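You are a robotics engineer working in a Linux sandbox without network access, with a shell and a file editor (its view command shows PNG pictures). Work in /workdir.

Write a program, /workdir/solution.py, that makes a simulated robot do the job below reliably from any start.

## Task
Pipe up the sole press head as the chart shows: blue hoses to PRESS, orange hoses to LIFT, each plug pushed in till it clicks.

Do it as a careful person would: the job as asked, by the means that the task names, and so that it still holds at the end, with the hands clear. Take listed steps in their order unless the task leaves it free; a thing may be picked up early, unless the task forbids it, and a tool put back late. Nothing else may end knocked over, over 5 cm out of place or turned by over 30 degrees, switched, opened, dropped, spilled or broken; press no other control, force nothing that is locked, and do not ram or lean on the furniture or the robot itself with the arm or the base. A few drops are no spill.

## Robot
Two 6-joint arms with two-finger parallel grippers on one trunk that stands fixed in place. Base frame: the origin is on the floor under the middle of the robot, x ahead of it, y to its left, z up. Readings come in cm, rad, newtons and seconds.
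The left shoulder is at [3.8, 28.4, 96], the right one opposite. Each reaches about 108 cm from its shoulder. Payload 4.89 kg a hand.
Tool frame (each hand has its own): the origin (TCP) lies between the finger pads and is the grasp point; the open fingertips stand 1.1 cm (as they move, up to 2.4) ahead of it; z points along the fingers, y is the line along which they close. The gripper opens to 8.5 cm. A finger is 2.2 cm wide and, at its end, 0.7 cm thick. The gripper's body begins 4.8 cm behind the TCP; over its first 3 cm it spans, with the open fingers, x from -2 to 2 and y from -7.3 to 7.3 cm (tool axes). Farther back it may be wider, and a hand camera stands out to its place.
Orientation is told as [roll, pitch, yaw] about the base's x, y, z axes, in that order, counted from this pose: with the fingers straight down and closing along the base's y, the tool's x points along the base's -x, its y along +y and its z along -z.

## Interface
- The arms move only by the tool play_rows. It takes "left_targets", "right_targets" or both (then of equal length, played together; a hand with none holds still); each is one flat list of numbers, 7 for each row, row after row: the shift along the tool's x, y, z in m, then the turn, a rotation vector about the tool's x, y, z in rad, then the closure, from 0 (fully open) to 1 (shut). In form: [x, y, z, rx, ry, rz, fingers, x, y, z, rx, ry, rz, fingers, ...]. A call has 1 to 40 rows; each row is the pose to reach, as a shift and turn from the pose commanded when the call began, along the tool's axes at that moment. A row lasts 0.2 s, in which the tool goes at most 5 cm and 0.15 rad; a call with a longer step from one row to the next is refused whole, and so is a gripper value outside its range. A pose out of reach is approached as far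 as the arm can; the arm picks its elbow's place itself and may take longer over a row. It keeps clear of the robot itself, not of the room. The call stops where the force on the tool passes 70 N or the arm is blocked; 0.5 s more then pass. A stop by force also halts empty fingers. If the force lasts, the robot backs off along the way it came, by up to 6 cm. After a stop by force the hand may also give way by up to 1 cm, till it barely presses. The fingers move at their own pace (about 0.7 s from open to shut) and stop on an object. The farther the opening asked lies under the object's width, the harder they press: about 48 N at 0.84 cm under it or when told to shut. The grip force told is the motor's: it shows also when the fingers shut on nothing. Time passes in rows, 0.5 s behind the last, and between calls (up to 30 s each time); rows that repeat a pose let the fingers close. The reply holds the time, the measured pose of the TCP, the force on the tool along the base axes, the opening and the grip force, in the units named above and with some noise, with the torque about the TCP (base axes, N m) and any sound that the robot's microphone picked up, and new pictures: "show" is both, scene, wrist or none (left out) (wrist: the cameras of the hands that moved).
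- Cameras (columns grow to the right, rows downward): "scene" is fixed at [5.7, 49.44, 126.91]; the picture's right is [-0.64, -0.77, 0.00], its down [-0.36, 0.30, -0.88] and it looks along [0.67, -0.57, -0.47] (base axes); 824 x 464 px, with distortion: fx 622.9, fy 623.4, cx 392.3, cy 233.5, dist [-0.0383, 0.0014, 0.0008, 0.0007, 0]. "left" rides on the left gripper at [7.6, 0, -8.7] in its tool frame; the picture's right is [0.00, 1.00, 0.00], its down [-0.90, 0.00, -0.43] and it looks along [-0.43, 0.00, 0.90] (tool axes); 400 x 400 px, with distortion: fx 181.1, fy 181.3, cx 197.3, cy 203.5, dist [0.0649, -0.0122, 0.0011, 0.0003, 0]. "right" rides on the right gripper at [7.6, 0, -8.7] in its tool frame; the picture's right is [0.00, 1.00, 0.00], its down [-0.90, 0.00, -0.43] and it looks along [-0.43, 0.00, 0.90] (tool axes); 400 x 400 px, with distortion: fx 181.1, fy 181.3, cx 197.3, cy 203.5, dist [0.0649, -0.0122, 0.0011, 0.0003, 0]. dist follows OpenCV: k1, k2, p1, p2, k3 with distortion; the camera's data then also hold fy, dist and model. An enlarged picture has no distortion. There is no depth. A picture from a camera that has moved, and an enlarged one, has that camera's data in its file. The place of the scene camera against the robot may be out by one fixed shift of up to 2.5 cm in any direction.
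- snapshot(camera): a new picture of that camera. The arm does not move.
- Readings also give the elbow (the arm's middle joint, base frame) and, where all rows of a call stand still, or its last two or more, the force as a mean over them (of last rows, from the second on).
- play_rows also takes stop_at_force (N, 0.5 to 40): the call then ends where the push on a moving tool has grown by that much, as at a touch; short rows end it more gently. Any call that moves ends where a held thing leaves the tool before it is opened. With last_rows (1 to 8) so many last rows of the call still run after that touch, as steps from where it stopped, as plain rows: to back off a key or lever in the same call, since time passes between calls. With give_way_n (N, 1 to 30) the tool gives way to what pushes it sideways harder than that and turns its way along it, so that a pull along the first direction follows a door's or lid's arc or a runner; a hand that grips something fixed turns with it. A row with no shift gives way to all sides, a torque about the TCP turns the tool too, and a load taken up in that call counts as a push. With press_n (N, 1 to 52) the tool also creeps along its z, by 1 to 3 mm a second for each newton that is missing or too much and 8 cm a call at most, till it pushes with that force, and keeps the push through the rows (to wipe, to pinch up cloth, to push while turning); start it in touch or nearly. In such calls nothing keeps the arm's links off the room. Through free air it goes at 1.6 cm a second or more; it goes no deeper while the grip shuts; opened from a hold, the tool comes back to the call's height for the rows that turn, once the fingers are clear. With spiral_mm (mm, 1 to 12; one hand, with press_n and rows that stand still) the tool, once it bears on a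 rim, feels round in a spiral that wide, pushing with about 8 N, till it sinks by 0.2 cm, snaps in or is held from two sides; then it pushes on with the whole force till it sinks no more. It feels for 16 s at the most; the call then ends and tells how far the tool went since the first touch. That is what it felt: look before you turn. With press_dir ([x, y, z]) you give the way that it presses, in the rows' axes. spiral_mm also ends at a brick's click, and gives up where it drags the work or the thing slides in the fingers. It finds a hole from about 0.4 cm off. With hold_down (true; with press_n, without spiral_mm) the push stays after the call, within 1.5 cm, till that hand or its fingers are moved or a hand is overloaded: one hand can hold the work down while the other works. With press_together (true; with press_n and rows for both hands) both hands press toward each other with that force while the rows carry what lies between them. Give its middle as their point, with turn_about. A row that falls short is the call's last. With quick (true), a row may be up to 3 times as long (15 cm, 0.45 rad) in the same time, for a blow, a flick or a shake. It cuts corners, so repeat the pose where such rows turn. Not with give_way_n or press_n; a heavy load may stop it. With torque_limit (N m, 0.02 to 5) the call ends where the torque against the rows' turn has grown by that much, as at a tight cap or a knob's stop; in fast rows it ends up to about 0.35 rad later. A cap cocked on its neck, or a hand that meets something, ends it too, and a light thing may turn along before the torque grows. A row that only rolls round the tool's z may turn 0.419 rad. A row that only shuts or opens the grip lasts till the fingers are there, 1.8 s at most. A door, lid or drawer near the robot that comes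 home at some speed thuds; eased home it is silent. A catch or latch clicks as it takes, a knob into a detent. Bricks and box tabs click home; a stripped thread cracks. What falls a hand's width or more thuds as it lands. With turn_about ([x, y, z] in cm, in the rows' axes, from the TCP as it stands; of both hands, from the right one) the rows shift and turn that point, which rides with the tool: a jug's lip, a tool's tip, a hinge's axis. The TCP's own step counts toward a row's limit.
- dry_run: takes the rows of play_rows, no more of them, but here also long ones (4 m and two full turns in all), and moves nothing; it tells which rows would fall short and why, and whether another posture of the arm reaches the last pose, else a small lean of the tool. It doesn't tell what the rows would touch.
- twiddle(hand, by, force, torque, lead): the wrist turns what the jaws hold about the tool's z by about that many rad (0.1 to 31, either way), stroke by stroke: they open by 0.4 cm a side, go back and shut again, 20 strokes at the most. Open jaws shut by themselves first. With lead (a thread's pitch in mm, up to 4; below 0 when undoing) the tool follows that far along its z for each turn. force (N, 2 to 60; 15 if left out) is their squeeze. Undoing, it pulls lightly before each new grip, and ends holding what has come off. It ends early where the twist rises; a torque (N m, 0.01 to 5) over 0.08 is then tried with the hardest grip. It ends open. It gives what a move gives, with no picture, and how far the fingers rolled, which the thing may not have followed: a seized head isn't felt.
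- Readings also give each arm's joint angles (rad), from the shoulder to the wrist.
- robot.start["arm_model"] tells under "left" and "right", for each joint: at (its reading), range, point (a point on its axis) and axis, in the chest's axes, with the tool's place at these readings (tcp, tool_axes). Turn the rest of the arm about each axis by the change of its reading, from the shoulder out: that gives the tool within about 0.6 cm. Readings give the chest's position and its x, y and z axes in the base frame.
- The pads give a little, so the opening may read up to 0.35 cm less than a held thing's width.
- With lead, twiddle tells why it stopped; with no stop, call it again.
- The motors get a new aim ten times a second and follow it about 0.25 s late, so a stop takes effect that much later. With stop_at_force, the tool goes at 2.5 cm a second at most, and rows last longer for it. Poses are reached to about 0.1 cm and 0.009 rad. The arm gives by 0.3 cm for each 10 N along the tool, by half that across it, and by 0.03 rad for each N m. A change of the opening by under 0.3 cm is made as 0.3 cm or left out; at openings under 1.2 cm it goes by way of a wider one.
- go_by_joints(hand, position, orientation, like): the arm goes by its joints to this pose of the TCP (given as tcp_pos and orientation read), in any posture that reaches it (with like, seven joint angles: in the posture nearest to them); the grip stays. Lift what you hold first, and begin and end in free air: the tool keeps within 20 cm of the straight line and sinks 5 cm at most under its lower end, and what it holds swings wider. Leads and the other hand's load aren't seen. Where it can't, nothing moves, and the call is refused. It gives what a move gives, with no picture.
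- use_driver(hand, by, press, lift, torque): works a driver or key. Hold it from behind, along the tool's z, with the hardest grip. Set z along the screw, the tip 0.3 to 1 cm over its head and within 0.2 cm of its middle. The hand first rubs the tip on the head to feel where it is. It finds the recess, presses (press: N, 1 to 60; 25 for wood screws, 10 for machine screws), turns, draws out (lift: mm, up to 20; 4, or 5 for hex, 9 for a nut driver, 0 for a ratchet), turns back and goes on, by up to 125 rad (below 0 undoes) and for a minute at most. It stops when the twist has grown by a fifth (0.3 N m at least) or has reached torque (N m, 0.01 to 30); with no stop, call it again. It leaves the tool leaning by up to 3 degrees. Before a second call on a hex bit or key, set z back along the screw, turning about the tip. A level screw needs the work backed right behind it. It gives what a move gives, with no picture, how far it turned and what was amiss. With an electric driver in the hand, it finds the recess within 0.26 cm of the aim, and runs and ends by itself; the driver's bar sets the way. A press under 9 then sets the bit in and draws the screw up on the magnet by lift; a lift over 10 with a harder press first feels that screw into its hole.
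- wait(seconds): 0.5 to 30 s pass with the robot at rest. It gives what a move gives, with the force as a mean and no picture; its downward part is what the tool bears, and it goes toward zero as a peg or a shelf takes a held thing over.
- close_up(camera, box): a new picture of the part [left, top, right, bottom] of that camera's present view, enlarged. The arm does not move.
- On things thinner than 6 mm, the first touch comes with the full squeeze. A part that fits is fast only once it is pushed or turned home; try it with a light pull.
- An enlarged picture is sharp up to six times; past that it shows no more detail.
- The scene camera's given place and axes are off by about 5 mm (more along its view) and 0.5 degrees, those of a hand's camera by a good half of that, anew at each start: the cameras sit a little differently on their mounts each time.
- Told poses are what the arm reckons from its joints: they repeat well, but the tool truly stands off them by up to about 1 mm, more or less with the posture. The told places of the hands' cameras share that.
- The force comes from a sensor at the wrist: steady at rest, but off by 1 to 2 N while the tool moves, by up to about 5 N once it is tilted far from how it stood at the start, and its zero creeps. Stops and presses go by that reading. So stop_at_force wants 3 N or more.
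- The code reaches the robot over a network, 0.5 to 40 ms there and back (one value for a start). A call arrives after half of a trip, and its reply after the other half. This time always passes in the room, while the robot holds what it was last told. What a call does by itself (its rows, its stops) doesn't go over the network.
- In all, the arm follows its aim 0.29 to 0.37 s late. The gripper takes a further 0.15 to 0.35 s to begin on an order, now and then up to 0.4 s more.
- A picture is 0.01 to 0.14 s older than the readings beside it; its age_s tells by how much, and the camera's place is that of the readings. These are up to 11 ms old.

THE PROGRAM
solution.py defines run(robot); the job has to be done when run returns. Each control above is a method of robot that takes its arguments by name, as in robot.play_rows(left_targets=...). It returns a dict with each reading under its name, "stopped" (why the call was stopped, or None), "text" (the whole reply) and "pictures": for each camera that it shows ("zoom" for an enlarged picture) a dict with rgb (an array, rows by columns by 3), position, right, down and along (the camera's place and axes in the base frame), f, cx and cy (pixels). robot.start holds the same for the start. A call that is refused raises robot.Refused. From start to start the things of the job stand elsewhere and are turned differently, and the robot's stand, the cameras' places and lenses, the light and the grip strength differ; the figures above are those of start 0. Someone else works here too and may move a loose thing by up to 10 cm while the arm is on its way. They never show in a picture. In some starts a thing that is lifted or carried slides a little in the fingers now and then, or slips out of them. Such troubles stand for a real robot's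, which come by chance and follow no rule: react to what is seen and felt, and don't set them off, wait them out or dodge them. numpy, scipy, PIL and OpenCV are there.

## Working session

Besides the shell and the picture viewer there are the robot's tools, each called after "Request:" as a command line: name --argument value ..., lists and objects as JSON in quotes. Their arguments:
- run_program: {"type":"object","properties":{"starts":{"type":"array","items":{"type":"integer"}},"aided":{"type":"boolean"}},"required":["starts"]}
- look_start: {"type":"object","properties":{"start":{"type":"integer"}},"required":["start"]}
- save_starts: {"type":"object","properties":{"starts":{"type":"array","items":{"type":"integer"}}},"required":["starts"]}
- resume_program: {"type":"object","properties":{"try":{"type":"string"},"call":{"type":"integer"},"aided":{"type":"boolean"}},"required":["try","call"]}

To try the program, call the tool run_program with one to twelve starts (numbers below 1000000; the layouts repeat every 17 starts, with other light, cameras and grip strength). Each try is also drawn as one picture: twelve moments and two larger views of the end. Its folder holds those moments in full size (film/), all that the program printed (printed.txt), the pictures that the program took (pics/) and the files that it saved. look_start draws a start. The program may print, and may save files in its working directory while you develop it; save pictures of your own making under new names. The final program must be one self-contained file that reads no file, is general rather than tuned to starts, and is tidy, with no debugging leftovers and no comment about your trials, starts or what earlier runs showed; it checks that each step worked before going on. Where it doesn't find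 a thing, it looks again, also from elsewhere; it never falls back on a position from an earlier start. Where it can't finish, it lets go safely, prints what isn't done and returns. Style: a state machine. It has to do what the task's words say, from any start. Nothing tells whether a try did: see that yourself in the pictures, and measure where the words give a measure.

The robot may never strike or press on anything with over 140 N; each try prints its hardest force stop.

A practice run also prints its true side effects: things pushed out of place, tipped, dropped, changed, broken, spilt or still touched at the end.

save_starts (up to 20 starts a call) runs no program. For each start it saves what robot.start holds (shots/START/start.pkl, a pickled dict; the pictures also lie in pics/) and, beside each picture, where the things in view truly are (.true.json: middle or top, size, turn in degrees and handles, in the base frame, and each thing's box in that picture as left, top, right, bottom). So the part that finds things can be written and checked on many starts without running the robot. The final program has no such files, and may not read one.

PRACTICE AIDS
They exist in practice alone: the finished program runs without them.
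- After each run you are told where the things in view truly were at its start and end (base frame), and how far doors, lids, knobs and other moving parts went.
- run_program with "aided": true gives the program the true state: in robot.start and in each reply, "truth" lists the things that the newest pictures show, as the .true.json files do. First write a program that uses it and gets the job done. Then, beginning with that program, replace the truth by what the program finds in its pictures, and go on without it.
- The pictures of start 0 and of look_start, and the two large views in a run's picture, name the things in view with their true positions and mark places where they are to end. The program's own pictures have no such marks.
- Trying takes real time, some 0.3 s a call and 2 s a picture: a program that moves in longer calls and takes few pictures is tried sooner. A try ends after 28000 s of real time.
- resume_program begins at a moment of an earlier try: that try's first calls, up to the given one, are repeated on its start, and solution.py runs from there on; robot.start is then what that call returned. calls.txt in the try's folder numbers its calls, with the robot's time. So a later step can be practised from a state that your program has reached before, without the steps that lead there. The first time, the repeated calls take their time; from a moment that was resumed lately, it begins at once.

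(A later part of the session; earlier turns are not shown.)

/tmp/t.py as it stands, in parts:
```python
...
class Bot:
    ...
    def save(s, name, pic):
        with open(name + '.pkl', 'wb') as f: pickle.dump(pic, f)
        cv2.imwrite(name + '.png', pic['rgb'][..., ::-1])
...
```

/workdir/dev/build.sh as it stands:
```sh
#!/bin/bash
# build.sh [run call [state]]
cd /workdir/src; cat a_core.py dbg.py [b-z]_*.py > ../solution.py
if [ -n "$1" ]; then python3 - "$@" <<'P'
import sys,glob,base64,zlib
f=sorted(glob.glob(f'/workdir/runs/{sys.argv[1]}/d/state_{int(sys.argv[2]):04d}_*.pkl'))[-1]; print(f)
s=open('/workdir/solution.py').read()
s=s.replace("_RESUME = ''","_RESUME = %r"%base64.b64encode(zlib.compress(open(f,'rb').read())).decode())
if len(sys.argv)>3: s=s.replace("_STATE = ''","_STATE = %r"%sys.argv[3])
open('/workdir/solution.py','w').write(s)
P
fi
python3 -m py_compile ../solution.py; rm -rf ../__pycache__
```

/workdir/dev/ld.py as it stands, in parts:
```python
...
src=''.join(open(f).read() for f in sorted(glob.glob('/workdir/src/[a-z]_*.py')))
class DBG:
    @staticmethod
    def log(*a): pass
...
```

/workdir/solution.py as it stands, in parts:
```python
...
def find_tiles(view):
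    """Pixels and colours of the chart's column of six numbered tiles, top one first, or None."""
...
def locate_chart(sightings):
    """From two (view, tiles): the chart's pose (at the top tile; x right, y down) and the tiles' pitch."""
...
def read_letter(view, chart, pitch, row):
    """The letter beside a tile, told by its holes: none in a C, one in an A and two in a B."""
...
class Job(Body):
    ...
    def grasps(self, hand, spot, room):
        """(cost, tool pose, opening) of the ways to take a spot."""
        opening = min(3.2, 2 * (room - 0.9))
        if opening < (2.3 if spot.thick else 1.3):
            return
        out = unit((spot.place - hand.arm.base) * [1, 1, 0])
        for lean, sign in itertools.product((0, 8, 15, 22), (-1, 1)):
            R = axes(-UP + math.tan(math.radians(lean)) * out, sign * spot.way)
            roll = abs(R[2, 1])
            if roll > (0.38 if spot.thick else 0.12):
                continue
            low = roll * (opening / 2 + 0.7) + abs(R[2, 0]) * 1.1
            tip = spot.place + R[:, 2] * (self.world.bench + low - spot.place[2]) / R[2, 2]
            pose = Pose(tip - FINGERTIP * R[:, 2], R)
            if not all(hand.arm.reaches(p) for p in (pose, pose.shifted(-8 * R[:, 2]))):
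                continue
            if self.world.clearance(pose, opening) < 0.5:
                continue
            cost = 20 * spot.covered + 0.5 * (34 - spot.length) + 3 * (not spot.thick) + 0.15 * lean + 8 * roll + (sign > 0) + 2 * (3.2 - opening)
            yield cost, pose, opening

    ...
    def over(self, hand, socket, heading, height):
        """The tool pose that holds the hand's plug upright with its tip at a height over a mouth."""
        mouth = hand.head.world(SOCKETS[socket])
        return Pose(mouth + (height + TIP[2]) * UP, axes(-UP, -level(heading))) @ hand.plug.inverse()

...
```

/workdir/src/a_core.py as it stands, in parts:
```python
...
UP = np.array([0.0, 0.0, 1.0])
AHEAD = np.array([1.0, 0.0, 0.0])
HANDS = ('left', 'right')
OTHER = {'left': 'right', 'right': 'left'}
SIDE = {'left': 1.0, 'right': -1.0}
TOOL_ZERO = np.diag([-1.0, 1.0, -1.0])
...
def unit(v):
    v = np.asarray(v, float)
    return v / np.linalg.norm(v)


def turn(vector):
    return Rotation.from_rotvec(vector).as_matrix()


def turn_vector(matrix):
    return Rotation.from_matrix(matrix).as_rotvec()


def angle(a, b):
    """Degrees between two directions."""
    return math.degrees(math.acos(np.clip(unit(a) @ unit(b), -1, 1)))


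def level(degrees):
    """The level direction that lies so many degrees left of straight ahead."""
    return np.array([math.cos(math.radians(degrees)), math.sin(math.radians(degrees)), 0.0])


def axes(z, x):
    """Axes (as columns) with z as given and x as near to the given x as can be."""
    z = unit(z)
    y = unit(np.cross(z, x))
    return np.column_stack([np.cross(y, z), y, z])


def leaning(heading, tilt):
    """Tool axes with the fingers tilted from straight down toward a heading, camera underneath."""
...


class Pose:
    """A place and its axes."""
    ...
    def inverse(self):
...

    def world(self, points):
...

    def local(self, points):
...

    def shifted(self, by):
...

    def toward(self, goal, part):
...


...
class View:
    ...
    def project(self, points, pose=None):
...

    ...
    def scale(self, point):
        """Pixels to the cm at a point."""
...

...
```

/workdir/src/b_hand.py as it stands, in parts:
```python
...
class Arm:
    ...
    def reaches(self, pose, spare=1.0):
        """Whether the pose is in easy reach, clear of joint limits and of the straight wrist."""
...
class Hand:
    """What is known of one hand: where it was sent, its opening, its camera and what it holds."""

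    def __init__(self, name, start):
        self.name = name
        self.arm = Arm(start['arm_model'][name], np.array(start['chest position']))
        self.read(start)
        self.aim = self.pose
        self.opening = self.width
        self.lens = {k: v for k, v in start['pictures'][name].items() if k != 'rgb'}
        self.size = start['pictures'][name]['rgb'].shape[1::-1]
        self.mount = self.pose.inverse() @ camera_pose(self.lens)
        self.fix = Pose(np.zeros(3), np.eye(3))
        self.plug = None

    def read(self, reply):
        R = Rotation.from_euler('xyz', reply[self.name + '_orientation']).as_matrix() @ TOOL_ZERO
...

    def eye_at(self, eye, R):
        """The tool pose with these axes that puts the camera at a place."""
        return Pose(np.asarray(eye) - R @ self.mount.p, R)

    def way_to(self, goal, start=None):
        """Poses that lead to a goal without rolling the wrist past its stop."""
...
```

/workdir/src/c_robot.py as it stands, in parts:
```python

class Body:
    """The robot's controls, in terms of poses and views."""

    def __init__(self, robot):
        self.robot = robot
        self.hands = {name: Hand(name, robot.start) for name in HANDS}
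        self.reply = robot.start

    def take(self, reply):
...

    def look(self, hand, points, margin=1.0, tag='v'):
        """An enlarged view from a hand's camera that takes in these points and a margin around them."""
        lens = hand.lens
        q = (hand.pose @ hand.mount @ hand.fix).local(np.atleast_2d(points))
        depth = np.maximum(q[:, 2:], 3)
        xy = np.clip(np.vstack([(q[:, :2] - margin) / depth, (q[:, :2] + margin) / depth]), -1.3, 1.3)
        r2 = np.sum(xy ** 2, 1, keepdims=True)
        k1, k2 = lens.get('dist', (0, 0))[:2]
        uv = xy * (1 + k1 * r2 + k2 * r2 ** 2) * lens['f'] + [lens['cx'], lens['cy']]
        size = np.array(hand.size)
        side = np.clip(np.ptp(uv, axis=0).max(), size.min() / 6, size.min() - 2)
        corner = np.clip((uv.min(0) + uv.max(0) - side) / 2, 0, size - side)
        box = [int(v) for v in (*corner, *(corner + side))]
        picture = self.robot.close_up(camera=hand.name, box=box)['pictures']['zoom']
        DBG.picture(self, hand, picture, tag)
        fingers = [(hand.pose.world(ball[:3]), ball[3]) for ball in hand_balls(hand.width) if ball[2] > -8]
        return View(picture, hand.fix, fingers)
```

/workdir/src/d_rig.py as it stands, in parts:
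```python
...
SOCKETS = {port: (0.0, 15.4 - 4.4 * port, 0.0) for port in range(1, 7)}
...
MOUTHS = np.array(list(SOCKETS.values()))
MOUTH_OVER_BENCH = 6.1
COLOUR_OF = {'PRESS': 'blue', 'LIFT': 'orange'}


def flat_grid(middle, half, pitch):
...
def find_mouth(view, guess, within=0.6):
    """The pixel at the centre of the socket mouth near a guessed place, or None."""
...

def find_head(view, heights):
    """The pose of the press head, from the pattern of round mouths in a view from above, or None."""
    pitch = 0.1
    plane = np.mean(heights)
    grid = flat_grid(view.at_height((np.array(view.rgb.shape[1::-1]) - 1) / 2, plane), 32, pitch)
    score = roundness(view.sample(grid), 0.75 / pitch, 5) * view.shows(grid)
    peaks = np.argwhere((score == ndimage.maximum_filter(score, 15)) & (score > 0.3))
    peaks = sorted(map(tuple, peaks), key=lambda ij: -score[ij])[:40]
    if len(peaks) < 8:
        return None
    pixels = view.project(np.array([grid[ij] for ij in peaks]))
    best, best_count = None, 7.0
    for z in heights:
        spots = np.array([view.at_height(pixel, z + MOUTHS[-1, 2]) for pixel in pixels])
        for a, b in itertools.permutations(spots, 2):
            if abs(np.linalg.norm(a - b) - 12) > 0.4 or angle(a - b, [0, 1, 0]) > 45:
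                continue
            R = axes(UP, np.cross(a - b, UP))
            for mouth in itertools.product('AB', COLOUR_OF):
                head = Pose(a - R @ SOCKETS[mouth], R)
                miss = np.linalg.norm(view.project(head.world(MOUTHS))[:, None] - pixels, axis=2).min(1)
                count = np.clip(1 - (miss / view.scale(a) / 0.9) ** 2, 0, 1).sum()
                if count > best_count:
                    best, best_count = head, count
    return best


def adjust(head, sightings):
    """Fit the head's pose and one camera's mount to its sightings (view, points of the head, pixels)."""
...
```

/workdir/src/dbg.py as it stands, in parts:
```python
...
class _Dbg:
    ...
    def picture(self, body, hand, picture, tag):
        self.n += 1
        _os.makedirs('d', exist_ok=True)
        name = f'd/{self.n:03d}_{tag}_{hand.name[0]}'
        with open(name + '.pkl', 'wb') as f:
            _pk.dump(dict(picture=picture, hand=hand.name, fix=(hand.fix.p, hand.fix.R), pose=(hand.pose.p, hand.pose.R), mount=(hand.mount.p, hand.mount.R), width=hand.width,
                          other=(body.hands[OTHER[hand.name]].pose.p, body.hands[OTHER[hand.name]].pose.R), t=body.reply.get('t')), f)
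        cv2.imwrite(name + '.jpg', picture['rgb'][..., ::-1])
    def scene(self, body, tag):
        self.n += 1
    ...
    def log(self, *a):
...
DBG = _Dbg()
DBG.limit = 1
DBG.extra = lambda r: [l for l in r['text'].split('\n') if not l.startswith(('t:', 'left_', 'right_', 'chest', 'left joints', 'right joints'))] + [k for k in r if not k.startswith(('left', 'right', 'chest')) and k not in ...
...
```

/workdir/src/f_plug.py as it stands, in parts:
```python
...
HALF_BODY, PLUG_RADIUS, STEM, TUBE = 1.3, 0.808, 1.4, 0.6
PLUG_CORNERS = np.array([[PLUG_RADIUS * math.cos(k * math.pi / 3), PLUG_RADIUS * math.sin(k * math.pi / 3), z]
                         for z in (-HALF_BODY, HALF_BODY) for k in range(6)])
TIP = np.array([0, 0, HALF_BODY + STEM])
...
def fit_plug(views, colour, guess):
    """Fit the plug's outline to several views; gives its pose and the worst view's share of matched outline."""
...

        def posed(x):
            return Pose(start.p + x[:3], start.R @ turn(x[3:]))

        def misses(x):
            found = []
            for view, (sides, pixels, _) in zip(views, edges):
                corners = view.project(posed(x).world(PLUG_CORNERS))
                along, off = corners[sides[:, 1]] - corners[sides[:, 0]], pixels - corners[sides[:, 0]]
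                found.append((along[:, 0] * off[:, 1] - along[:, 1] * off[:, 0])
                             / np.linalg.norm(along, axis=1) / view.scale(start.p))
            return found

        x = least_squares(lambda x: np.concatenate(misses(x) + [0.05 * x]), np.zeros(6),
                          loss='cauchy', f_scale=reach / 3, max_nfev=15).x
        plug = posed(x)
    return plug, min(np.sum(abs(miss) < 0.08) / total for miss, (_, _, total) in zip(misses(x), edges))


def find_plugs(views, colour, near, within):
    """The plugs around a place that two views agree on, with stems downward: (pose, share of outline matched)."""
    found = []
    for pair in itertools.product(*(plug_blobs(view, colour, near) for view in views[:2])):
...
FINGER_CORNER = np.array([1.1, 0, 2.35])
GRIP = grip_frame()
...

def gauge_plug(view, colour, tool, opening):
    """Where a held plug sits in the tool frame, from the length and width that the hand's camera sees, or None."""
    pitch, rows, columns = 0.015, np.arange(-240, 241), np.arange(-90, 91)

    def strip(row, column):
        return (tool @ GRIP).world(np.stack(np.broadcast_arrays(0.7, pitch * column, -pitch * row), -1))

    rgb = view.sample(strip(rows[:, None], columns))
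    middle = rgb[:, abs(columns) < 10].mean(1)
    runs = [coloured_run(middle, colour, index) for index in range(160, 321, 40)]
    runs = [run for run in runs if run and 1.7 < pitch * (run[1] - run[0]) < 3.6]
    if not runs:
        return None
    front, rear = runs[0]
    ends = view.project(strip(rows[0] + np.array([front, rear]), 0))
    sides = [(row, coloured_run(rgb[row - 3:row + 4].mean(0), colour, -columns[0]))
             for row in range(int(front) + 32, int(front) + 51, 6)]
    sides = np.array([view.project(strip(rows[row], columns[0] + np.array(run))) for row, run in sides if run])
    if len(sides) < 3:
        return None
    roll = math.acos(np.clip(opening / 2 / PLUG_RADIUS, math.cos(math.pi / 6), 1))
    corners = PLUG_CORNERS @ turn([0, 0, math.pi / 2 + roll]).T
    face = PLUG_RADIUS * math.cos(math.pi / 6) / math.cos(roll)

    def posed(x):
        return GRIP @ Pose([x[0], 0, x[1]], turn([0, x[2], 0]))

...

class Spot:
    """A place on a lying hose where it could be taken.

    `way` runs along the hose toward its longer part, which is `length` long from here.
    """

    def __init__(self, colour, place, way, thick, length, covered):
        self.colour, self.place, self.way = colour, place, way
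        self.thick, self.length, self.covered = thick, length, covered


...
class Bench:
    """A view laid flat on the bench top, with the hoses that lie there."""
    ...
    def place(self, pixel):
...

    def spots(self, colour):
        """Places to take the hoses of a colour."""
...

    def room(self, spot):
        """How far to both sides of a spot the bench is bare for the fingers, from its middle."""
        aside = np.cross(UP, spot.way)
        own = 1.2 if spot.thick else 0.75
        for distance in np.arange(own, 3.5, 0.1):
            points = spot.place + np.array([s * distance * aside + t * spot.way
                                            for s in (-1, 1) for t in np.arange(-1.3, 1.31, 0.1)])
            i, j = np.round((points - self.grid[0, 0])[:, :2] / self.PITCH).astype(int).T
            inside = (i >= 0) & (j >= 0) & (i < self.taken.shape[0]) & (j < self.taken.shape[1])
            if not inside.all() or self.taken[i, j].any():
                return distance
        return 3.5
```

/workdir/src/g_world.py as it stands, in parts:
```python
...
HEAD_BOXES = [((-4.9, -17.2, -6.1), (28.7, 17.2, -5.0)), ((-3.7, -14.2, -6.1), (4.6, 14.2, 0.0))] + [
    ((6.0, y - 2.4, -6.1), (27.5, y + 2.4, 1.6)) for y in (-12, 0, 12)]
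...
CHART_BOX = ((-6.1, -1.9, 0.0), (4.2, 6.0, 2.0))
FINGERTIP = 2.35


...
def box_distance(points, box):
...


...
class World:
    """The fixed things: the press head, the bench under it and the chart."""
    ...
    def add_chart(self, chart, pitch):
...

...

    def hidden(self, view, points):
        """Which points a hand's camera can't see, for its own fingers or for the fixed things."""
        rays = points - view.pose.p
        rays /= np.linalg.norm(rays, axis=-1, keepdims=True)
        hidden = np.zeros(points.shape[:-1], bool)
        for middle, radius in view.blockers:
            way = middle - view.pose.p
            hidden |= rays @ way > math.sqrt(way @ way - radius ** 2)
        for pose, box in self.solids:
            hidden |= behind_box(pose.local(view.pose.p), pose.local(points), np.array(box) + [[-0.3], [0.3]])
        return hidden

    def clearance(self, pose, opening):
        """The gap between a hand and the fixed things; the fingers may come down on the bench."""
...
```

```bash
cd /workdir; python3 - <<'E'
p='src/f_plug.py'; s=open(p).read()
s=s.replace('''def gauge_plug(view, colour, tool, opening):
    """Where a held plug sits in the tool frame, from the length and width that the hand's camera sees, or None."""
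''','''def gauge_plug(view, colour, tool, opening, before):
    """Where a held plug sits in the tool frame, from the length and width that the hand's camera sees, or None.

    It is taken to have moved along its axis only, unless the view says otherwise.
    """
''')
a=s.index("    def posed(x):\n        return GRIP @"); b=s.index("class Spot:")
s=s[:a]+'''    def posed(x):
        return before @ Pose([x[0], 0, x[1]], turn([0, x[2], 0]))

    def misses(x, trust):
        plug = tool @ posed(x)
        length = view.project(plug.world([[face, 0, HALF_BODY], [face - 0.08, 0, -HALF_BODY]]))[:, 1] - ends[:, 1]
        a, b = view.project(plug.world(corners)).reshape(2, 6, 2)
        edges = a[:, 0] + (sides[:, :1, 1] - a[:, 1]) * (b - a)[:, 0] / (b - a)[:, 1]
        width = np.median(np.ptp(edges, axis=1) - np.ptp(sides[..., 0], axis=1))
        seen = np.array([*length, width]) / view.scale(plug.p) / [0.005, 0.05, 0.02]
        return np.concatenate([seen, trust * x[::2] / [0.08, 0.04]])

    DBG.raw = (GRIP.inverse() @ posed(least_squares(misses, np.zeros(3), args=(0.01,)).x))
    for trust in (1.0, 0.1):
        fit = least_squares(misses, np.zeros(3), args=(trust,))
        if fit.cost < 3:
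            return posed(fit.x)
    return None


'''+s[b:]
s=s.replace("if len(sides) < 3:","if len(sides) < 2:")
open(p,'w').write(s)

p='src/b_hand.py'; s=open(p).read()
s=s.replace('''        self.plug = None

    def read''','''        self.holds = False
        self.plug = None

    def read''')
s=s.replace('''    """What is known of one hand: where it was sent, its opening, its camera and what it holds."""
''','''    """What is known of one hand: where it was sent, its opening, its camera and what it holds.

    `plug` is the pose of a plug in the tool frame, while the hand holds one well enough to plug it in.
    """
''')
s=s.replace("        self.name = name\n","        self.name, self.side = name, SIDE[name]\n")
s=s.replace('''    def eye_at(self''','''    def holding(self, place, heading):
        """The tool pose that holds the plug upright with its middle at a place."""
        return Pose(place, axes(-UP, -level(heading))) @ (self.plug or GRIP).inverse()

    def eye_at(self''')
open(p,'w').write(s)

p='src/c_robot.py'; s=open(p).read()
a=s.index("class Body:"); b=s.index("    def look(self")
s='''

class Trouble(Exception):
    """A step did not work out."""


class Body:
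    """The robot's controls, in terms of poses and views."""

    def __init__(self, robot):
        self.robot = robot
        self.hands = [Hand(name, robot.start) for name in SIDE]
        self.left, self.right = self.hands
        self.reply = robot.start
        self.sounds = []

    def other(self, hand):
        return self.right if hand is self.left else self.left

    def note(self, reply):
        """Take in a reply; a hose that has slipped in a hand is trouble."""
        self.reply = reply
        self.sounds.append(str(reply.get('heard', '')))
        DBG.heard(reply)
        slipped = False
        for hand in self.hands:
            hand.read(reply)
            if (hand.holds and hand.width < 0.25) or (hand.plug and hand.width < 1.2):
                hand.holds, hand.plug, slipped = hand.width >= 0.25, None, True
        if slipped:
            for hand in self.hands:
                hand.aim = hand.pose
            raise Trouble('the hose slipped')

    def heard(self, sound, since):
        return any(sound in text for text in self.sounds[since:])

    def play(self, rows, loaded=False, **options):
        """Play {hand: [poses]}; true if the call ran to its end.

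        Without options, and unless the hand is `loaded`, falling short is trouble.
        """
        targets = {}
        for hand, poses in rows.items():
            flat = []
            for pose in poses:
                step = hand.aim.inverse() @ pose
                flat += [*step.p / 100, *turn_vector(step.R), 1 - hand.opening / 8.5]
            targets[hand.name + '_targets'] = [float(v) for v in flat]
        self.note(self.robot.play_rows(**targets, **options))
        stopped = self.reply['stopped']
        short = {hand: np.linalg.norm(hand.pose.p - poses[-1].p) for hand, poses in rows.items()}
        for hand, poses in rows.items():
            hand.aim = poses[-1] if not stopped and (loaded or short[hand] < 0.15) else hand.pose
        if not options and (stopped or (not loaded and max(short.values()) > 1.5)):
            DBG.short(self, rows)
            self.wait(1.0)
            raise Trouble('an arm was stopped on its way')
        return not stopped

    def move(self, ways, step=3.5, **options):
        """Move hands together; ways is {hand: pose or list of poses}, in straight legs."""
        ways = {hand: [hand.aim] + (way if isinstance(way, list) else [way]) for hand, way in ways.items()}
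        rows = {hand: [] for hand in ways}
        for leg in range(1, max(map(len, ways.values()))):
            ends = {hand: (way[min(leg, len(way)) - 1], way[min(leg, len(way) - 1)]) for hand, way in ways.items()}
            count = max(max(math.ceil(np.linalg.norm(b.p - a.p) / step),
                            math.ceil(np.linalg.norm(turn_vector(a.R.T @ b.R)) / 0.13), 1) for a, b in ends.values())
            for hand, (a, b) in ends.items():
                rows[hand] += [a.toward(b, (i + 1) / count) for i in range(count)]
        total = len(next(iter(rows.values())))
        return all(self.play({hand: poses[i:i + 30] for hand, poses in rows.items()}, **options)
                   for i in range(0, total, 30))

    def go(self, goals, **options):
        """Move hands to {hand: pose}, however far their wrists have to roll."""
        return self.move({hand: hand.way_to(goal) for hand, goal in goals.items()}, **options)

    def fingers(self, hand, opening):
        if opening > 0:
            hand.holds, hand.plug = False, None
        hand.opening = opening
        self.play({hand: [hand.aim]}, loaded=True)

    def wait(self, seconds):
        self.note(self.robot.wait(seconds=seconds))

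'''+s[b:]
open(p,'w').write(s)

p='src/a_core.py'; s=open(p).read()
s=s.replace("HANDS = ('left', 'right')\nOTHER = {'left': 'right', 'right': 'left'}\n","").replace("AHEAD = np.array([1.0, 0.0, 0.0])\n","")
open(p,'w').write(s)

p='src/dbg.py'; s=open(p).read()
s=s.replace("body.hands[OTHER[hand.name]]","body.other(hand)")
s=s.replace("DBG.limit = 1","DBG.limit = 6\nDBG.heard = lambda r: r.get('heard') and DBG.log('  heard', r['heard'], 't', r.get('t'))")
s=s.replace("t=body.reply.get('t'))","t=body.reply.get('t'), truth=getattr(body, 'last_truth', None), plug=hand.plug and (hand.plug.p, hand.plug.R), colour=getattr(body, 'colour', None))")
s+='''
def _gauge(body, hand, plug):
    def f(q):
        return (q.p[::2], float(np.degrees(turn_vector(q.R))[1]))
    true = None
    t = getattr(body, 'last_truth', None)
    if t:
        G = hand.pose @ GRIP
        for x in t:
            if 'plug' in x['name'] and np.linalg.norm(np.array(x['centre']) - G.p) < 3:
                true = (G.local(x['centre']) - [0, 0, 0.7], x['tilt'], angle(G.R[:, 2], -UP))
    DBG.log('  gauge', hand.name, hand.width, plug and f(GRIP.inverse() @ plug), 'raw', DBG.raw and f(DBG.raw), 'true', true)
    DBG.raw = None
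DBG.gauge = _gauge
DBG.raw = None
'''
open(p,'w').write(s)
p='src/c_robot.py'; s=open(p).read()
s=s.replace('''        picture = self.robot.close_up(camera=hand.name, box=box)['pictures']['zoom']
''','''        reply = self.robot.close_up(camera=hand.name, box=box)
        picture = reply['pictures']['zoom']
        DBG.keep(self, reply)
''')
open(p,'w').write(s)
open('src/dbg.py','a').write('''def _keep(body, reply):
    t = reply.get('truth')
    body.last_truth = t.get('things', []) if isinstance(t, dict) else t
    if reply.get('heard'): DBG.log('  heard in close_up', reply['heard'])
DBG.keep = _keep
''')
E
cat > src/h_job.py <<'E'

# ---------------------------------------------------------------- the job

HOSE_LENGTH = 33.0
TROUBLES_ALLOWED = 12


class Job(Body):
    """The state machine: each state is a method that returns the next state, or None at the end."""

    def __init__(self, robot):
        super().__init__(robot)
        self.world = None
        self.todo = []          # links (port, (cylinder, use)) that are still to be made
        self.done = []
        self.skipped = []
        self.link = None        # the link in the making, once both hands hold a plug
        self.plugged = []       # its ends (hand, socket, heading) that are home
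        self.colour = None      # the colour of the hose in hand
        self.span = None        # its length from the holder's grip to the farther plug
        self.station = None     # where its free plug is hung to be taken
        self.near = self.left   # the hand on that side
        self.failed_spots = []
        self.troubles = 0
        self.inspections = 0

    def parked(self, hand):
        return Pose([52, hand.side * 36, 110], TOOL_ZERO)

    def heading(self, hand):
        """The way a hand faces when it holds a hose over the station."""
        return self.near.side * (-55 if hand is self.near else 48)

    def gauge(self, hand):
        """Measure how the plug sits in a hand; a plug that can't go in like that is trouble."""
        view = self.look(hand, (hand.pose @ GRIP).p, 3.3, tag='held')
        plug = gauge_plug(view, self.colour, hand.pose, hand.width, hand.plug)
        DBG.gauge(self, hand, plug)
        if plug is None:
            return False
        hand.plug = plug
        corner = plug.local(FINGER_CORNER)
        if not (-0.4 < corner[2] < 1.9 and abs(corner[0]) < 1.3 and 15 < angle(plug.R[:, 2], UP) < 50):
            hand.plug = None
            raise Trouble('the plug sits badly in the fingers')
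        return True

    # -- finding the head and reading the chart

    def survey(self):
        """Find the head from above."""
        for hand in self.hands:
            hand.opening = 8.5
        for x, y in ((68, 3), (60, -8), (76, 10), (60, 14), (76, -12)):
            self.go({self.left: self.left.eye_at([x, y, 110], leaning(0, 8)), self.right: self.parked(self.right)})
            view = self.look(self.left, [[x - 6, y + 17, 80], [x + 28, y - 23, 80]], tag='over')
            head = find_head(view, np.arange(70, 92, 1.0))
            if head:
                DBG.log('head', head.p)
                self.world = World(head)
                return self.calibrate
        raise Trouble('the press head is not in sight')

    def calibrate(self):
        """Fit each hand's camera, and the head's place as that arm tells it, to the mouths seen from three sides."""
        at = self.world.at
        for hand in self.hands:
            s, shift = hand.side, self.troubles % 3
            views = []
            for eye, R in ((at(6, s * 24, 30), leaning(-s * 80, 32)), (at(0, s * 3, 32), leaning(0, 12)),
                           (at(-12, s * 2, 27), leaning(0, 32))):
                self.go({hand: hand.eye_at(eye + shift, R), self.other(hand): self.parked(self.other(hand))})
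                views.append(self.look(hand, self.world.head.world(MOUTHS), 1.5, tag='cal'))
            hand.head = self.world.head
            for within in (0.9, 0.4):
                sightings = []
                for view in views:
                    view.pose = view.told @ hand.fix
                    pixels = [find_mouth(view, mouth, within) for mouth in hand.head.world(MOUTHS)]
                    seen = [i for i, pixel in enumerate(pixels) if pixel is not None]
                    if len(seen) < 4:
                        return self.again(self.survey, 'too few mouths are in sight')
                    sightings.append((view, MOUTHS[seen], np.array([pixels[i] for i in seen])))
                hand.head, hand.fix, miss = adjust(hand.head, sightings)
            DBG.log('cal', hand.name, [len(x[1]) for x in sightings], hand.head.p, hand.fix.p, np.degrees(turn_vector(hand.fix.R)), miss * 1000)
            if miss > 0.002:
                return self.again(self.survey, 'the mouths do not fit the head')
        self.world = World(self.left.head.toward(self.right.head, 0.5))
        return self.read_chart

    def read_chart(self):
        """Read from the chart's list which port goes to which cylinder, and in which colour."""
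        at = self.world.at
        sightings = []
        for hand, y, height in ((self.right, -12, 36), (self.left, 12, 36), (self.right, -22, 30), (self.left, 22, 30),
                                (self.right, 0, 42), (self.left, 0, 28)):
            other = self.other(hand)
            self.go({hand: hand.eye_at(at(2, y, height), leaning(0, 52)), other: self.parked(other)})
            view = self.look(hand, [at(40, 26, 10), at(40, -30, 10)], tag='chart')
            tiles = find_tiles(view)
            if not tiles:
                continue
            found = [locate_chart([earlier, (view, tiles)]) for earlier in sightings]
            sightings.append((view, tiles))
            for chart, pitch in filter(None, found):
                view = self.look(hand, chart.world(np.array([[0, 0, 0], [1.5, 5, 0]]) * pitch), 2.5, tag='list')
                links = [(row + 1, (read_letter(view, chart, pitch, row), USE_OF[tiles[row][1]])) for row in range(6)]
                DBG.log('chart', chart.p, links)
                if {inlet for _, inlet in links} == set(SOCKETS) - set(range(1, 7)):
                    self.world.add_chart(chart, pitch)
                    self.todo, self.troubles = links, 0
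                    self.go({hand: self.parked(hand)})
                    return self.find
        raise Trouble('the chart cannot be read')

    # -- picking a hose off the bench

    def grasps(self, hand, spot, room):
        """(cost, tool pose, opening) of the ways to take a spot."""
        opening = min(3.2, 2 * (room - 0.9))
        if opening < (2.3 if spot.thick else 1.3):
            return
        out = unit((spot.place - hand.arm.base) * [1, 1, 0])
        failures = sum(np.linalg.norm(spot.place - place) < 1.5 for place in self.failed_spots)
        for lean, sign in itertools.product((0, 8, 15, 22, 32, 42), (-1, 1)):
            R = axes(-UP + math.tan(math.radians(lean)) * out, sign * spot.way)
            roll = abs(R[2, 1])
            if roll > (0.38 if spot.thick else 0.12):
                continue
            low = roll * (opening / 2 + 0.7) + abs(R[2, 0]) * 1.1
            tip = spot.place + R[:, 2] * (self.world.bench + low - spot.place[2]) / R[2, 2]
            pose = Pose(tip - FINGER_CORNER[2] * R[:, 2], R)
            if not all(hand.arm.reaches(p) for p in (pose, pose.shifted(-9 * R[:, 2]))):
                continue
            if self.world.clearance(pose, opening) < 0.5:
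                continue
            cost = (20 * spot.covered + 0.5 * (34 - spot.length) + 3 * (not spot.thick) + 0.15 * lean + 8 * roll
                    + (sign > 0) + 2 * (3.2 - opening) + 15 * failures)
            yield cost, pose, opening

    def options(self, hand, bench, colours):
        """(cost, hand, spot, tool pose, opening) of all the ways to take a hose that lies on a stretch of bench."""
        return [(cost, hand, spot, pose, opening) for colour in colours for spot in bench.spots(colour)
                for cost, pose, opening in self.grasps(hand, spot, bench.room(spot))]

    def find(self):
        """Look over the bench on both sides and choose the hose that is easiest to take."""
        if not self.todo:
            return self.inspect
        if len(self.done) >= DBG.limit: return None
        self.link, self.plugged = None, []
        colours = {COLOUR_OF[use] for _, (_, use) in self.todo}
        at = self.world.at
        options = []
        for hand in self.hands:
            hand.opening = 8.5
        for enough, x, y in ((10, -3, 34), (16, 11, 34), (math.inf, 4, 46), (math.inf, 18, 26), (math.inf, -10, 24)):
            self.go({hand: hand.eye_at(at(x, hand.side * y, 36), leaning(0, 14)) for hand in self.hands})
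            for hand in self.hands:
                s = hand.side
                view = self.look(hand, [at(x - 7, s * (y - 19), 0), at(x + 32, s * y, 0), at(x - 7, s * (y + 19), 0)], tag='bench')
                options += self.options(hand, Bench(view, at(x + 14, s * y, 0), 25, self.world.hidden), colours)
            if options and min(option[0] for option in options) < enough:
                cost, self.near, self.spot, self.grasp, self.near.opening = min(options, key=lambda option: option[0])
                DBG.log('pick', self.spot.colour, self.near.name, cost, self.spot.place, self.spot.thick, self.spot.length, self.grasp.R[:, 2])
                return self.pick
        self.troubles += TROUBLES_ALLOWED // 3
        raise Trouble('no hose is in sight and in reach')

    def pick(self):
        """Look again from close by, then pinch the hose off the bench."""
        hand, spot = self.near, self.spot
        high = Pose(hand.aim.p, self.grasp.R)
        self.move({hand: hand.way_to(high) + [self.grasp.shifted(-9 * self.grasp.R[:, 2])],
                   self.other(hand): self.parked(self.other(hand))})
        view = self.look(hand, spot.place, 8, tag='pick')
        bench = Bench(view, spot.place * [1, 1, 0] + self.world.bench * UP, 11, self.world.hidden)
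        same = [option for option in self.options(hand, bench, [spot.colour])
                if option[2].thick == spot.thick and np.linalg.norm(option[2].place - spot.place) < 1.5
                and abs(option[3].R[:, 0] @ self.grasp.R[:, 0] - 1) < 0.1]
        DBG.log('  near', [(o[0], o[2].place) for o in same][:3], spot.way)
        if same:
            _, _, _, self.grasp, hand.opening = min(same, key=lambda option: option[0])
        elif not bench.has(spot):
            raise Trouble('the hose is no longer there')
        self.failed_spots.append(spot.place)
        down = self.grasp.R[:, 2]
        self.move({hand: self.grasp.shifted(-2 * down)})
        self.move({hand: self.grasp.shifted(0.6 * down)}, step=0.3, stop_at_force=4)
        DBG.log('  touch', (hand.pose.p - self.grasp.p) @ down, self.reply['stopped'] is not None, hand.force)
        if (hand.pose.p - self.grasp.p) @ down < -0.5:
            raise Trouble('a finger came down on something')
        self.move({hand: hand.pose.shifted(0.15 * UP)})
        self.fingers(hand, 0)
        DBG.log('  width', hand.width, hand.force)
        if not (1.2 < hand.width < 1.8 if spot.thick else 0.25 < hand.width < 0.9):
            self.fingers(hand, 2.5)
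            raise Trouble('the fingers missed the hose')
        hand.holds, hand.flipped = True, self.grasp.R[:, 0] @ spot.way > 0
        self.colour, self.span = spot.colour, spot.length
        self.failed_spots.pop()
        self.station = self.choose_station()
        self.move({hand: hand.aim.shifted(14 * UP - 8 * down * [1, 1, 0])}, step=2.5)
        return self.hang

    def choose_station(self):
        """A place beside the head that both hands reach."""
        far = self.other(self.near)
        for x in range(8, -3, -1):
            station = self.world.at(x, self.near.side * 28, 8)
            if far.arm.reaches(Pose(station, leaning(self.heading(far), 32)), 6):
                break
        return station

    # -- passing the hose between the hands

    def hanging(self, hand, drop):
        """The tool pose at which a hose drops so far from a hand to the station, curving away from that hand."""
        way = level(self.near.side * (-55 if hand is self.near else 70))
        roll = turn([0, 0, math.pi * hand.flipped])
        for tilt in range(15, 60, 5):
            pose = Pose(self.station - 7 * way + drop * UP, leaning(self.heading(hand), tilt) @ roll)
            if hand.arm.reaches(pose):
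                break
        return pose

    def hang(self):
        """Lift the hose clear with the one hand that holds it, and let it hang over the station."""
        hand = next(hand for hand in self.hands if hand.holds)
        goal = self.hanging(hand, self.span - (6 if hand.plug else 3.5))
        height = max(goal.p[2], self.world.bench + 32) + 12 * self.world.over_head(hand.aim.p)
        for part in np.arange(0, 1.01, 0.1):
            lifted = Pose(hand.aim.toward(goal, part).p * [1, 1, 0] + height * UP, hand.aim.R)
            if hand.arm.reaches(lifted):
                break
        over = Pose(goal.p * [1, 1, 0] + height * UP, goal.R)
        over = over if hand.arm.reaches(over) else goal
        self.move({hand: [lifted, *hand.way_to(over, lifted), goal]}, step=2.5)
        return self.take

    def sight_plug(self, hand, heading, margin):
        """The lowest plug that hangs at rest near the station, with the two views that show it, or None."""
        views = []
        for aside, height in ((7, 14), (-7, 14), (6, 17), (-6, 11)):
            eye = self.station - 20 * level(heading) + aside * level(heading + 90) * self.near.side + height * UP
            self.go({hand: hand.eye_at(eye, leaning(heading, 45))})
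            if not views:
                self.wait(2.0)
            views = views[-1:] + [self.look(hand, self.station, margin, tag='hang')]
            plugs = find_plugs(views, self.colour, self.station, margin + 4) if len(views) > 1 else []
            if len(views) > 1: DBG.log('hang', hand.name, self.station, [(p.p - self.station, p.R[:, 2], m) for p, m in plugs])
            plugs = [plug for plug, _ in plugs if plug.p[2] > self.world.bench + 2]
            if plugs:
                return min(plugs, key=lambda plug: plug.p[2]), views
        return None

    def take(self):
        """Take the hanging plug with the free hand, in the grip that plugs it in."""
        holder = next(hand for hand in self.hands if hand.holds)
        hand = self.other(holder)
        heading = self.near.side * (-20 if hand is self.near else 48)
        hand.opening = 4.5

        def grip(plug):
            return Pose(plug.p, axes(plug.R[:, 2], -level(heading))) @ GRIP.inverse()

        for attempt in range(4):
            plug, views = self.sight_plug(hand, heading, 13 + 3 * attempt) or (None, None)
            off = plug.p - self.station if plug else np.array([0, 0, (-5, 10, -5, 0)[attempt]])
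            if (plug and np.linalg.norm(off[:2]) < 7 and -2.5 < off[2] < 7 and angle(plug.R[:, 2], -UP) < 35
                    and hand.arm.reaches(grip(plug)) and self.world.clearance(grip(plug), 4.5) > 0.5):
                break
            shifts = [-off * [part, part, 1] + 3 * UP * (plug is not None) for part in (1, 0.7, 0.4, 0)]
            shifts = [shift for shift in shifts if holder.arm.reaches(holder.aim.shifted(shift))]
            if shifts:
                self.move({holder: holder.aim.shifted(shifts[0])}, step=1.0)
        else:
            self.lay_down()
            raise Trouble('the hanging plug was not found')
        self.go({hand: grip(plug).shifted(-5 * level(heading) + UP)})
        for _ in range(3):
            better, match = fit_plug(views + [self.look(hand, plug.p, 3.5, tag='pre')], self.colour, plug)
            DBG.log('  pre', better.p - plug.p, better.R[:, 2], match, 'tilt', angle(grip(better).R[:, 2], -UP), 'w', np.ptp((grip(better).inverse() @ better).world(PLUG_CORNERS)[:, 1]))
            if match > 0.35:
                break
            self.wait(1.3)
        else:
            raise Trouble('the hanging plug does not keep still')
        self.move({hand: grip(better)}, step=1.5)
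        self.fingers(hand, 0)
        if not 1.2 < hand.width < 1.8:
            self.fingers(hand, 4.5)
            raise Trouble('the fingers missed the plug')
        hand.holds, hand.flipped, hand.plug = True, False, GRIP
        self.gauge(hand)
        return self.carry if holder.plug else self.pass_over

    def pass_over(self):
        """One hand lifts its plug; the other lowers its end to where it will hang, and lets go."""
        keeper = max(self.hands, key=lambda hand: (hand.plug is not None, hand is not self.near))
        old = self.other(keeper)
        heading = self.heading(old)
        high = self.hanging(keeper, self.span - 6)
        aside = Pose(self.station - 13 * level(heading) + 0.4 * self.span * UP, old.aim.R)
        low = Pose(self.station - (2 + (HOSE_LENGTH - self.span) / 3) * level(heading) + 3 * UP,
                   leaning(heading, 60) @ turn([0, 0, math.pi * old.flipped]))
        first = Pose(aside.p * [1, 1, 0] + min(old.aim.p[2], self.station[2] + self.span - 12) * UP, old.aim.R)
        self.move({old: [first, aside, low], keeper: [keeper.aim.shifted(3 * UP), high]}, step=2.5)
        DBG.scene(self, 'pass')
        self.fingers(old, 4.5)
        short, self.span = self.span < HOSE_LENGTH - 4, HOSE_LENGTH
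        self.move({old: old.aim.shifted(-7 * old.aim.R[:, 2])})
        return self.hang if short else self.take

    def lay_down(self):
        """Lower the hose to the bench at the station and let it go."""
        holders = [hand for hand in self.hands if hand.holds]
        if holders and not self.plugged:
            self.move({hand: Pose(self.station - 6 * level(self.heading(hand)) * (len(holders) - 1) - UP, hand.aim.R)
                       for hand in holders}, step=2)
        for hand in holders:
            self.fingers(hand, 4.5)

    # -- plugging in

    def ends(self, link):
        """(hand, socket, heading) for both ends of a link: the cylinder's from the side, the port from the front."""
        port, inlet = link
        side = SOCKETS[inlet][1] or -SOCKETS[port][1]
        outer = self.left if side > 0 else self.right
        return [(outer, inlet, -90 * outer.side), (self.other(outer), port, 10 * outer.side)]

    def over(self, hand, socket, heading, height):
        """The tool pose that holds the hand's plug upright with its tip at a height over a mouth."""
        return hand.holding(hand.head.world(SOCKETS[socket]) + (height + TIP[2]) * UP, heading)

    def tip(self, hand, socket):
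        """Where the tip of a hand's plug is, from a mouth."""
        return (hand.pose @ hand.plug).world(TIP) - hand.head.world(SOCKETS[socket])

    def side_by_side(self, apart):
        """Poses of both hands at the same height over the station."""
        across = level(self.near.side * 85) * apart / 2
        return {hand: hand.holding(self.station + 20 * UP + (across if hand is self.near else -across), self.heading(hand))
                for hand in self.hands}

    def carry(self):
        """Choose the hose's link, the middle cylinder's first, and bring both plugs over the head."""
        links = [link for link in self.todo if COLOUR_OF[link[1][1]] == self.colour]
        self.link = min(links, key=lambda link: (abs(SOCKETS[link[1]][1]), self.near.side * SOCKETS[link[1]][1]))
        (outer, inlet, heading), (inner, _, inner_heading) = self.ends(self.link)
        waiting = inner.holding(inner.head.world(SOCKETS[inlet]) + 17 * level(-135 * outer.side) + 19 * UP, inner_heading)
        goals = {outer: self.over(outer, inlet, heading, 16), inner: waiting}
        DBG.log('link', self.link)
        ways = {hand: [goals[hand]] for hand in self.hands}
        lower, upper = sorted(self.hands, key=lambda hand: hand.aim.p[2])
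        if upper.aim.p[2] > lower.aim.p[2] + 12:
            level_poses = self.side_by_side(18)
            away = level(self.heading(lower)) * -8 + 4 * UP
            ways[lower][:0] = [lower.aim.shifted(away), level_poses[lower]]
            ways[upper][:0] = [upper.aim, level_poses[upper]]
        self.move(ways, step=2.5)
        return self.enter

    def enter(self):
        """Set the next plug's stem into its mouth."""
        hand, socket, heading = self.ends(self.link)[len(self.plugged)]
        other = self.other(hand)
        for attempt, (ahead, aside) in enumerate(((0, 0), (0, 0), (0.4, 0), (-0.4, 0), (0, 0.3), (0, -0.3))):
            if attempt % 2 == 0:
                self.move({hand: self.over(hand, socket, heading, 13)}, step=2.5)
                self.gauge(hand)
            ways = {hand: self.over(hand, socket, heading, 2.0)}
            if other.holds and attempt == 0:
                ways[other] = Pose(other.aim.p * [1, 1, 0] + (self.world.head.p[2] + 19) * UP, other.aim.R)
            self.move(ways, step=2)
            self.gauge(hand)
            off = ahead * level(heading) + aside * level(heading + 90)
            self.move({hand: self.over(hand, socket, heading, 0.7).shifted(off)}, step=1)
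            self.look(hand, hand.head.world(SOCKETS[socket]) + 2 * UP, 3.5, tag='hover')
            self.rest_force = hand.force
            self.move({hand: self.over(hand, socket, heading, -1.0).shifted(off)}, step=0.2, stop_at_force=6)
            DBG.log('enter', hand.name, socket, attempt, 'down', self.tip(hand, socket), hand.force - self.rest_force)
            if self.tip(hand, socket)[2] > -0.3:
                way = [float(v) for v in hand.aim.R.T @ -UP]
                self.play({hand: [hand.aim] * 2}, press_n=8, spiral_mm=4, press_dir=way)
                DBG.log('  spiral', self.tip(hand, socket), hand.force - self.rest_force, self.reply['stopped'], self.reply['t'])
            tip = self.tip(hand, socket)
            if -1.25 < tip[2] < -0.3 and np.linalg.norm(tip[:2]) < 0.75:
                return self.push
            self.look(hand, hand.head.world(SOCKETS[socket]) + 2 * UP, 3.5, tag='missed')
            self.move({hand: hand.aim.shifted(3 * UP)}, loaded=True)
            self.move({hand: hand.aim.shifted(0.5 * UP)}, loaded=True)
            hand.aim = hand.pose
        raise Trouble(f'the plug does not find socket {socket}')

    def push(self):
        """Push the entered plug straight down in small steps, till it clicks."""
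        hand, socket, heading = end = self.ends(self.link)[len(self.plugged)]
        since = len(self.sounds) - 2
        for attempt in range(3):
            if attempt or hand.plug.local(FINGER_CORNER)[2] > 1.15:
                self.regrip(hand, socket, heading)
            home = hand.pose.p
            for step in (0.8,) + (0.5,) * 9:
                force = hand.force - self.rest_force
                if self.heard('snap', since) or force[2] > 50 or self.tip(hand, socket)[2] < -STEM - 0.35:
                    break
                steady = (0.7 * (home - hand.pose.p) + 0.01 * force) * [1, 1, 0]
                self.play({hand: [hand.aim.shifted(steady - step * UP)]}, loaded=True)
                DBG.log('  push', self.tip(hand, socket), hand.force - self.rest_force, hand.width)
            self.move({hand: hand.pose}, loaded=True)
            if self.heard('snap', since):
                self.plugged.append(end)
                return self.let_go
            self.look(hand, hand.head.world(SOCKETS[socket]) + 2 * UP, 3.5, tag='nosnap')
        raise Trouble(f'the plug does not click in socket {socket}')

    def regrip(self, hand, socket, heading):
        """Take a new grip on a plug that stands part way in its socket."""
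        self.gauge(hand)
        tip = self.tip(hand, socket)
        DBG.log('  regrip', tip)
        if tip[2] > -0.35 or np.linalg.norm(tip[:2]) > 0.8 or angle((hand.pose @ hand.plug).R[:, 2], -UP) > 15:
            raise Trouble(f'the plug is not in socket {socket}')
        self.fingers(hand, 2.2)
        self.close_on(hand, socket, heading, max(tip[2], -STEM))

    def close_on(self, hand, socket, heading, depth):
        """Grip the plug that stands in a socket with its tip at a depth."""
        self.move({hand: self.over(hand, socket, heading, depth)}, step=1.5)
        self.fingers(hand, 0)
        if not 1.2 < hand.width < 1.8:
            self.fingers(hand, 2.8)
            raise Trouble(f'the fingers missed the plug in socket {socket}')
        hand.holds, hand.flipped, hand.plug = True, False, GRIP

    def let_go(self):
        """Leave a plug that is home."""
        hand, _, heading = self.plugged[-1]
        self.fingers(hand, 2.6)
        back = hand.aim.shifted(-3 * level(heading) + 3.5 * UP)
        self.move({hand: [back, back.shifted(-3 * level(heading) + 8 * UP), back.shifted(-6 * level(heading) + 19 * UP)]}, step=2.5)
        DBG.scene(self, 'in')
        if len(self.plugged) == 2:
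            self.todo.remove(self.link)
            self.done.append(self.link)
            self.link, self.plugged, self.troubles, self.failed_spots = None, [], 0, []
        self.go({hand: self.parked(hand)})
        return self.enter if self.plugged else self.find

    def unplug(self):
        """Pull the hose's one plugged end out again, to hang it over the station."""
        hand, socket, heading = self.plugged[0]
        hand.opening = 3.0
        seated = self.over(hand, socket, heading, -STEM)
        back = seated.shifted(-4 * level(heading) + 2 * UP)
        self.move({hand: hand.way_to(back.shifted(20 * UP)) + [back]})
        self.close_on(hand, socket, heading, -STEM)
        for _ in range(12):
            self.play({hand: [hand.aim.shifted(0.5 * UP)]}, loaded=True)
            DBG.log('  pull', self.tip(hand, socket), hand.force)
            if self.tip(hand, socket)[2] > 0.5:
                break
        self.plugged, self.span = [], HOSE_LENGTH
        self.near = hand
        self.station = self.choose_station()
        return self.hang

    # -- checking and recovering

    def inspect(self):
        """Look from three sides for a mouth that is bare though it was plugged, and make that link again."""
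        at = self.world.at
        bare = []
        for hand, eye, R in ((self.left, at(-12, 2, 32), leaning(0, 30)), (self.left, at(6, 26, 34), leaning(-80, 32)),
                             (self.right, at(6, -26, 34), leaning(80, 32))):
            hand.opening = 8.5
            self.go({hand: hand.eye_at(eye, R), self.other(hand): self.parked(self.other(hand))})
            view = self.look(hand, hand.head.world(MOUTHS), 3, tag='final')
            bare += [socket for socket, mouth in SOCKETS.items() if is_bare(view, hand.head.world(mouth))]
        self.go({hand: self.parked(hand) for hand in self.hands})
        DBG.log('bare', bare)
        self.inspections += 1
        loose = [link for link in self.done if any(bare.count(socket) > 1 for socket in link)]
        if not loose:
            return None
        self.link = loose[0]
        self.done.remove(self.link)
        self.todo.append(self.link)
        self.colour = COLOUR_OF[self.link[1][1]]
        self.plugged = [end for end in self.ends(self.link) if end[1] not in bare]
        if self.inspections > 3:
            return None
        return self.unplug if self.plugged else self.find

    def again(self, state, trouble):
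        """Count a trouble; the state to go on with, unless there have been too many."""
        DBG.log('TROUBLE', trouble, self.troubles, [(h.name, h.holds, h.plug is not None, h.width) for h in self.hands], self.reply.get('t'))
        DBG.scene(self, 'trouble')
        self.trouble = trouble
        self.troubles += 1
        return state if self.troubles < TROUBLES_ALLOWED else self.give_up if self.troubles < TROUBLES_ALLOWED + 4 else None

    def clear_hands(self):
        """Take empty hands away, and lift the ones that hold the hose out of the head."""
        for hand in self.hands:
            hand.aim = hand.pose
            if not hand.holds:
                hand.opening = max(hand.opening, 2.6)
                back = hand.aim.shifted(-6 * hand.aim.R[:, 2])
                self.move({hand: [back, back.shifted(max(104 - back.p[2], 0) * UP)]})
                self.go({hand: self.parked(hand)})
        low = [hand for hand in self.hands if hand.holds and self.world.over_head(hand.aim.p)]
        if low:
            self.move({hand: Pose(hand.aim.p * [1, 1, 0] + max(hand.aim.p[2], self.world.head.p[2] + 18) * UP, hand.aim.R)
                       for hand in low}, step=2)

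    def sort_out(self):
        """After a trouble, go on from who holds what."""
        self.clear_hands()
        holders = [hand for hand in self.hands if hand.holds]
        if not self.todo and not self.done:
            return self.survey
        if self.plugged:
            if holders and holders[0].plug and self.troubles % 4:
                return self.enter
            self.lay_down()
            self.clear_hands()
            return self.unplug
        if len(holders) < 2:
            return self.hang if holders else self.find
        if any(self.world.over_head(hand.aim.p) for hand in holders):
            if all(hand.plug for hand in holders) and self.troubles % 4:
                return self.carry
            self.move(self.side_by_side(min(18, self.span - 4)), step=2.5)
        return self.carry if all(hand.plug for hand in holders) else self.pass_over

    def give_up(self):
        """Put the hose down and take the hands away."""
        self.clear_hands()
        self.lay_down()
        self.clear_hands()
        return None

    def report(self):
        if not self.todo and not self.done:
            print(f'Nothing is piped up: {self.trouble}.')
        for port, (cylinder, use) in self.todo:
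            print(f'Not done: port {port} to {cylinder} {use}.')


def run(robot):
    job, state = DBG.begin(robot)
    while state:
        DBG.save(job, state)
        try:
            state = state()
        except (Trouble, robot.Refused) as trouble:
            state = job.again(job.sort_out, trouble)
    job.report()
E
python3 - <<'E'
p='/workdir/src/d_rig.py'; s=open(p).read()
s=s.replace("COLOUR_OF = {'PRESS': 'blue', 'LIFT': 'orange'}\n","COLOUR_OF = {'PRESS': 'blue', 'LIFT': 'orange'}\nUSE_OF = {colour: use for use, colour in COLOUR_OF.items()}\n")
s=s.replace('''def find_head(''','''def is_bare(view, mouth):
    """Whether a view shows the open mouth of a socket."""
    return find_mouth(view, mouth, 0.25) is not None


def find_head(''')
open(p,'w').write(s)
p='/workdir/src/g_world.py'; s=open(p).read()
s=s.replace("FINGERTIP = 2.35\n","")
s=s.replace('''    def hidden(self''','''    def over_head(self, point):
        return bool(box_distance(self.head.local(point) * [1, 1, 0] - 5.5 * UP, HEAD_BOXES[0]) < 2)

    def hidden(self''')
open(p,'w').write(s)
p='/workdir/src/f_plug.py'; s=open(p).read()
s=s.replace('''    def room(self, spot):''','''    def has(self, spot):
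        """Whether a spot's colour is still at its place, or that place is hidden."""
        i, j = np.round((spot.place - self.grid[0, 0])[:2] / self.PITCH).astype(int)
        return bool((self.masks[spot.colour] | ~self.seen)[i - 2:i + 3, j - 2:j + 3].any())

    def room(self, spot):''')
open(p,'w').write(s)
p='/workdir/src/b_hand.py'; s=open(p).read()
s=s.replace("        self.holds = False\n","        self.head = None\n        self.holds = False\n        self.flipped = False\n")
s=s.replace('''    `plug` is the pose of a plug in the tool frame, while the hand holds one well enough to plug it in.
''','''    `head` is the press head's pose as this arm tells it.  `flipped` says that a held hose leaves the
    fingers on the camera's side.  `plug` is the pose of a plug in the tool frame, while the hand holds
    one well enough to plug it in.
''')
open(p,'w').write(s)
E
sed -i 's/^HANDS.*//' dev/ld.py; sed -i "s/^class DBG:/HANDS=('left','right')\nclass DBG:\n    raw=None/" dev/ld.py; dev/build.sh; python3 -m pyflakes solution.py 2>&1 | head
```

```text
python3.13: No module named pyflakes
```

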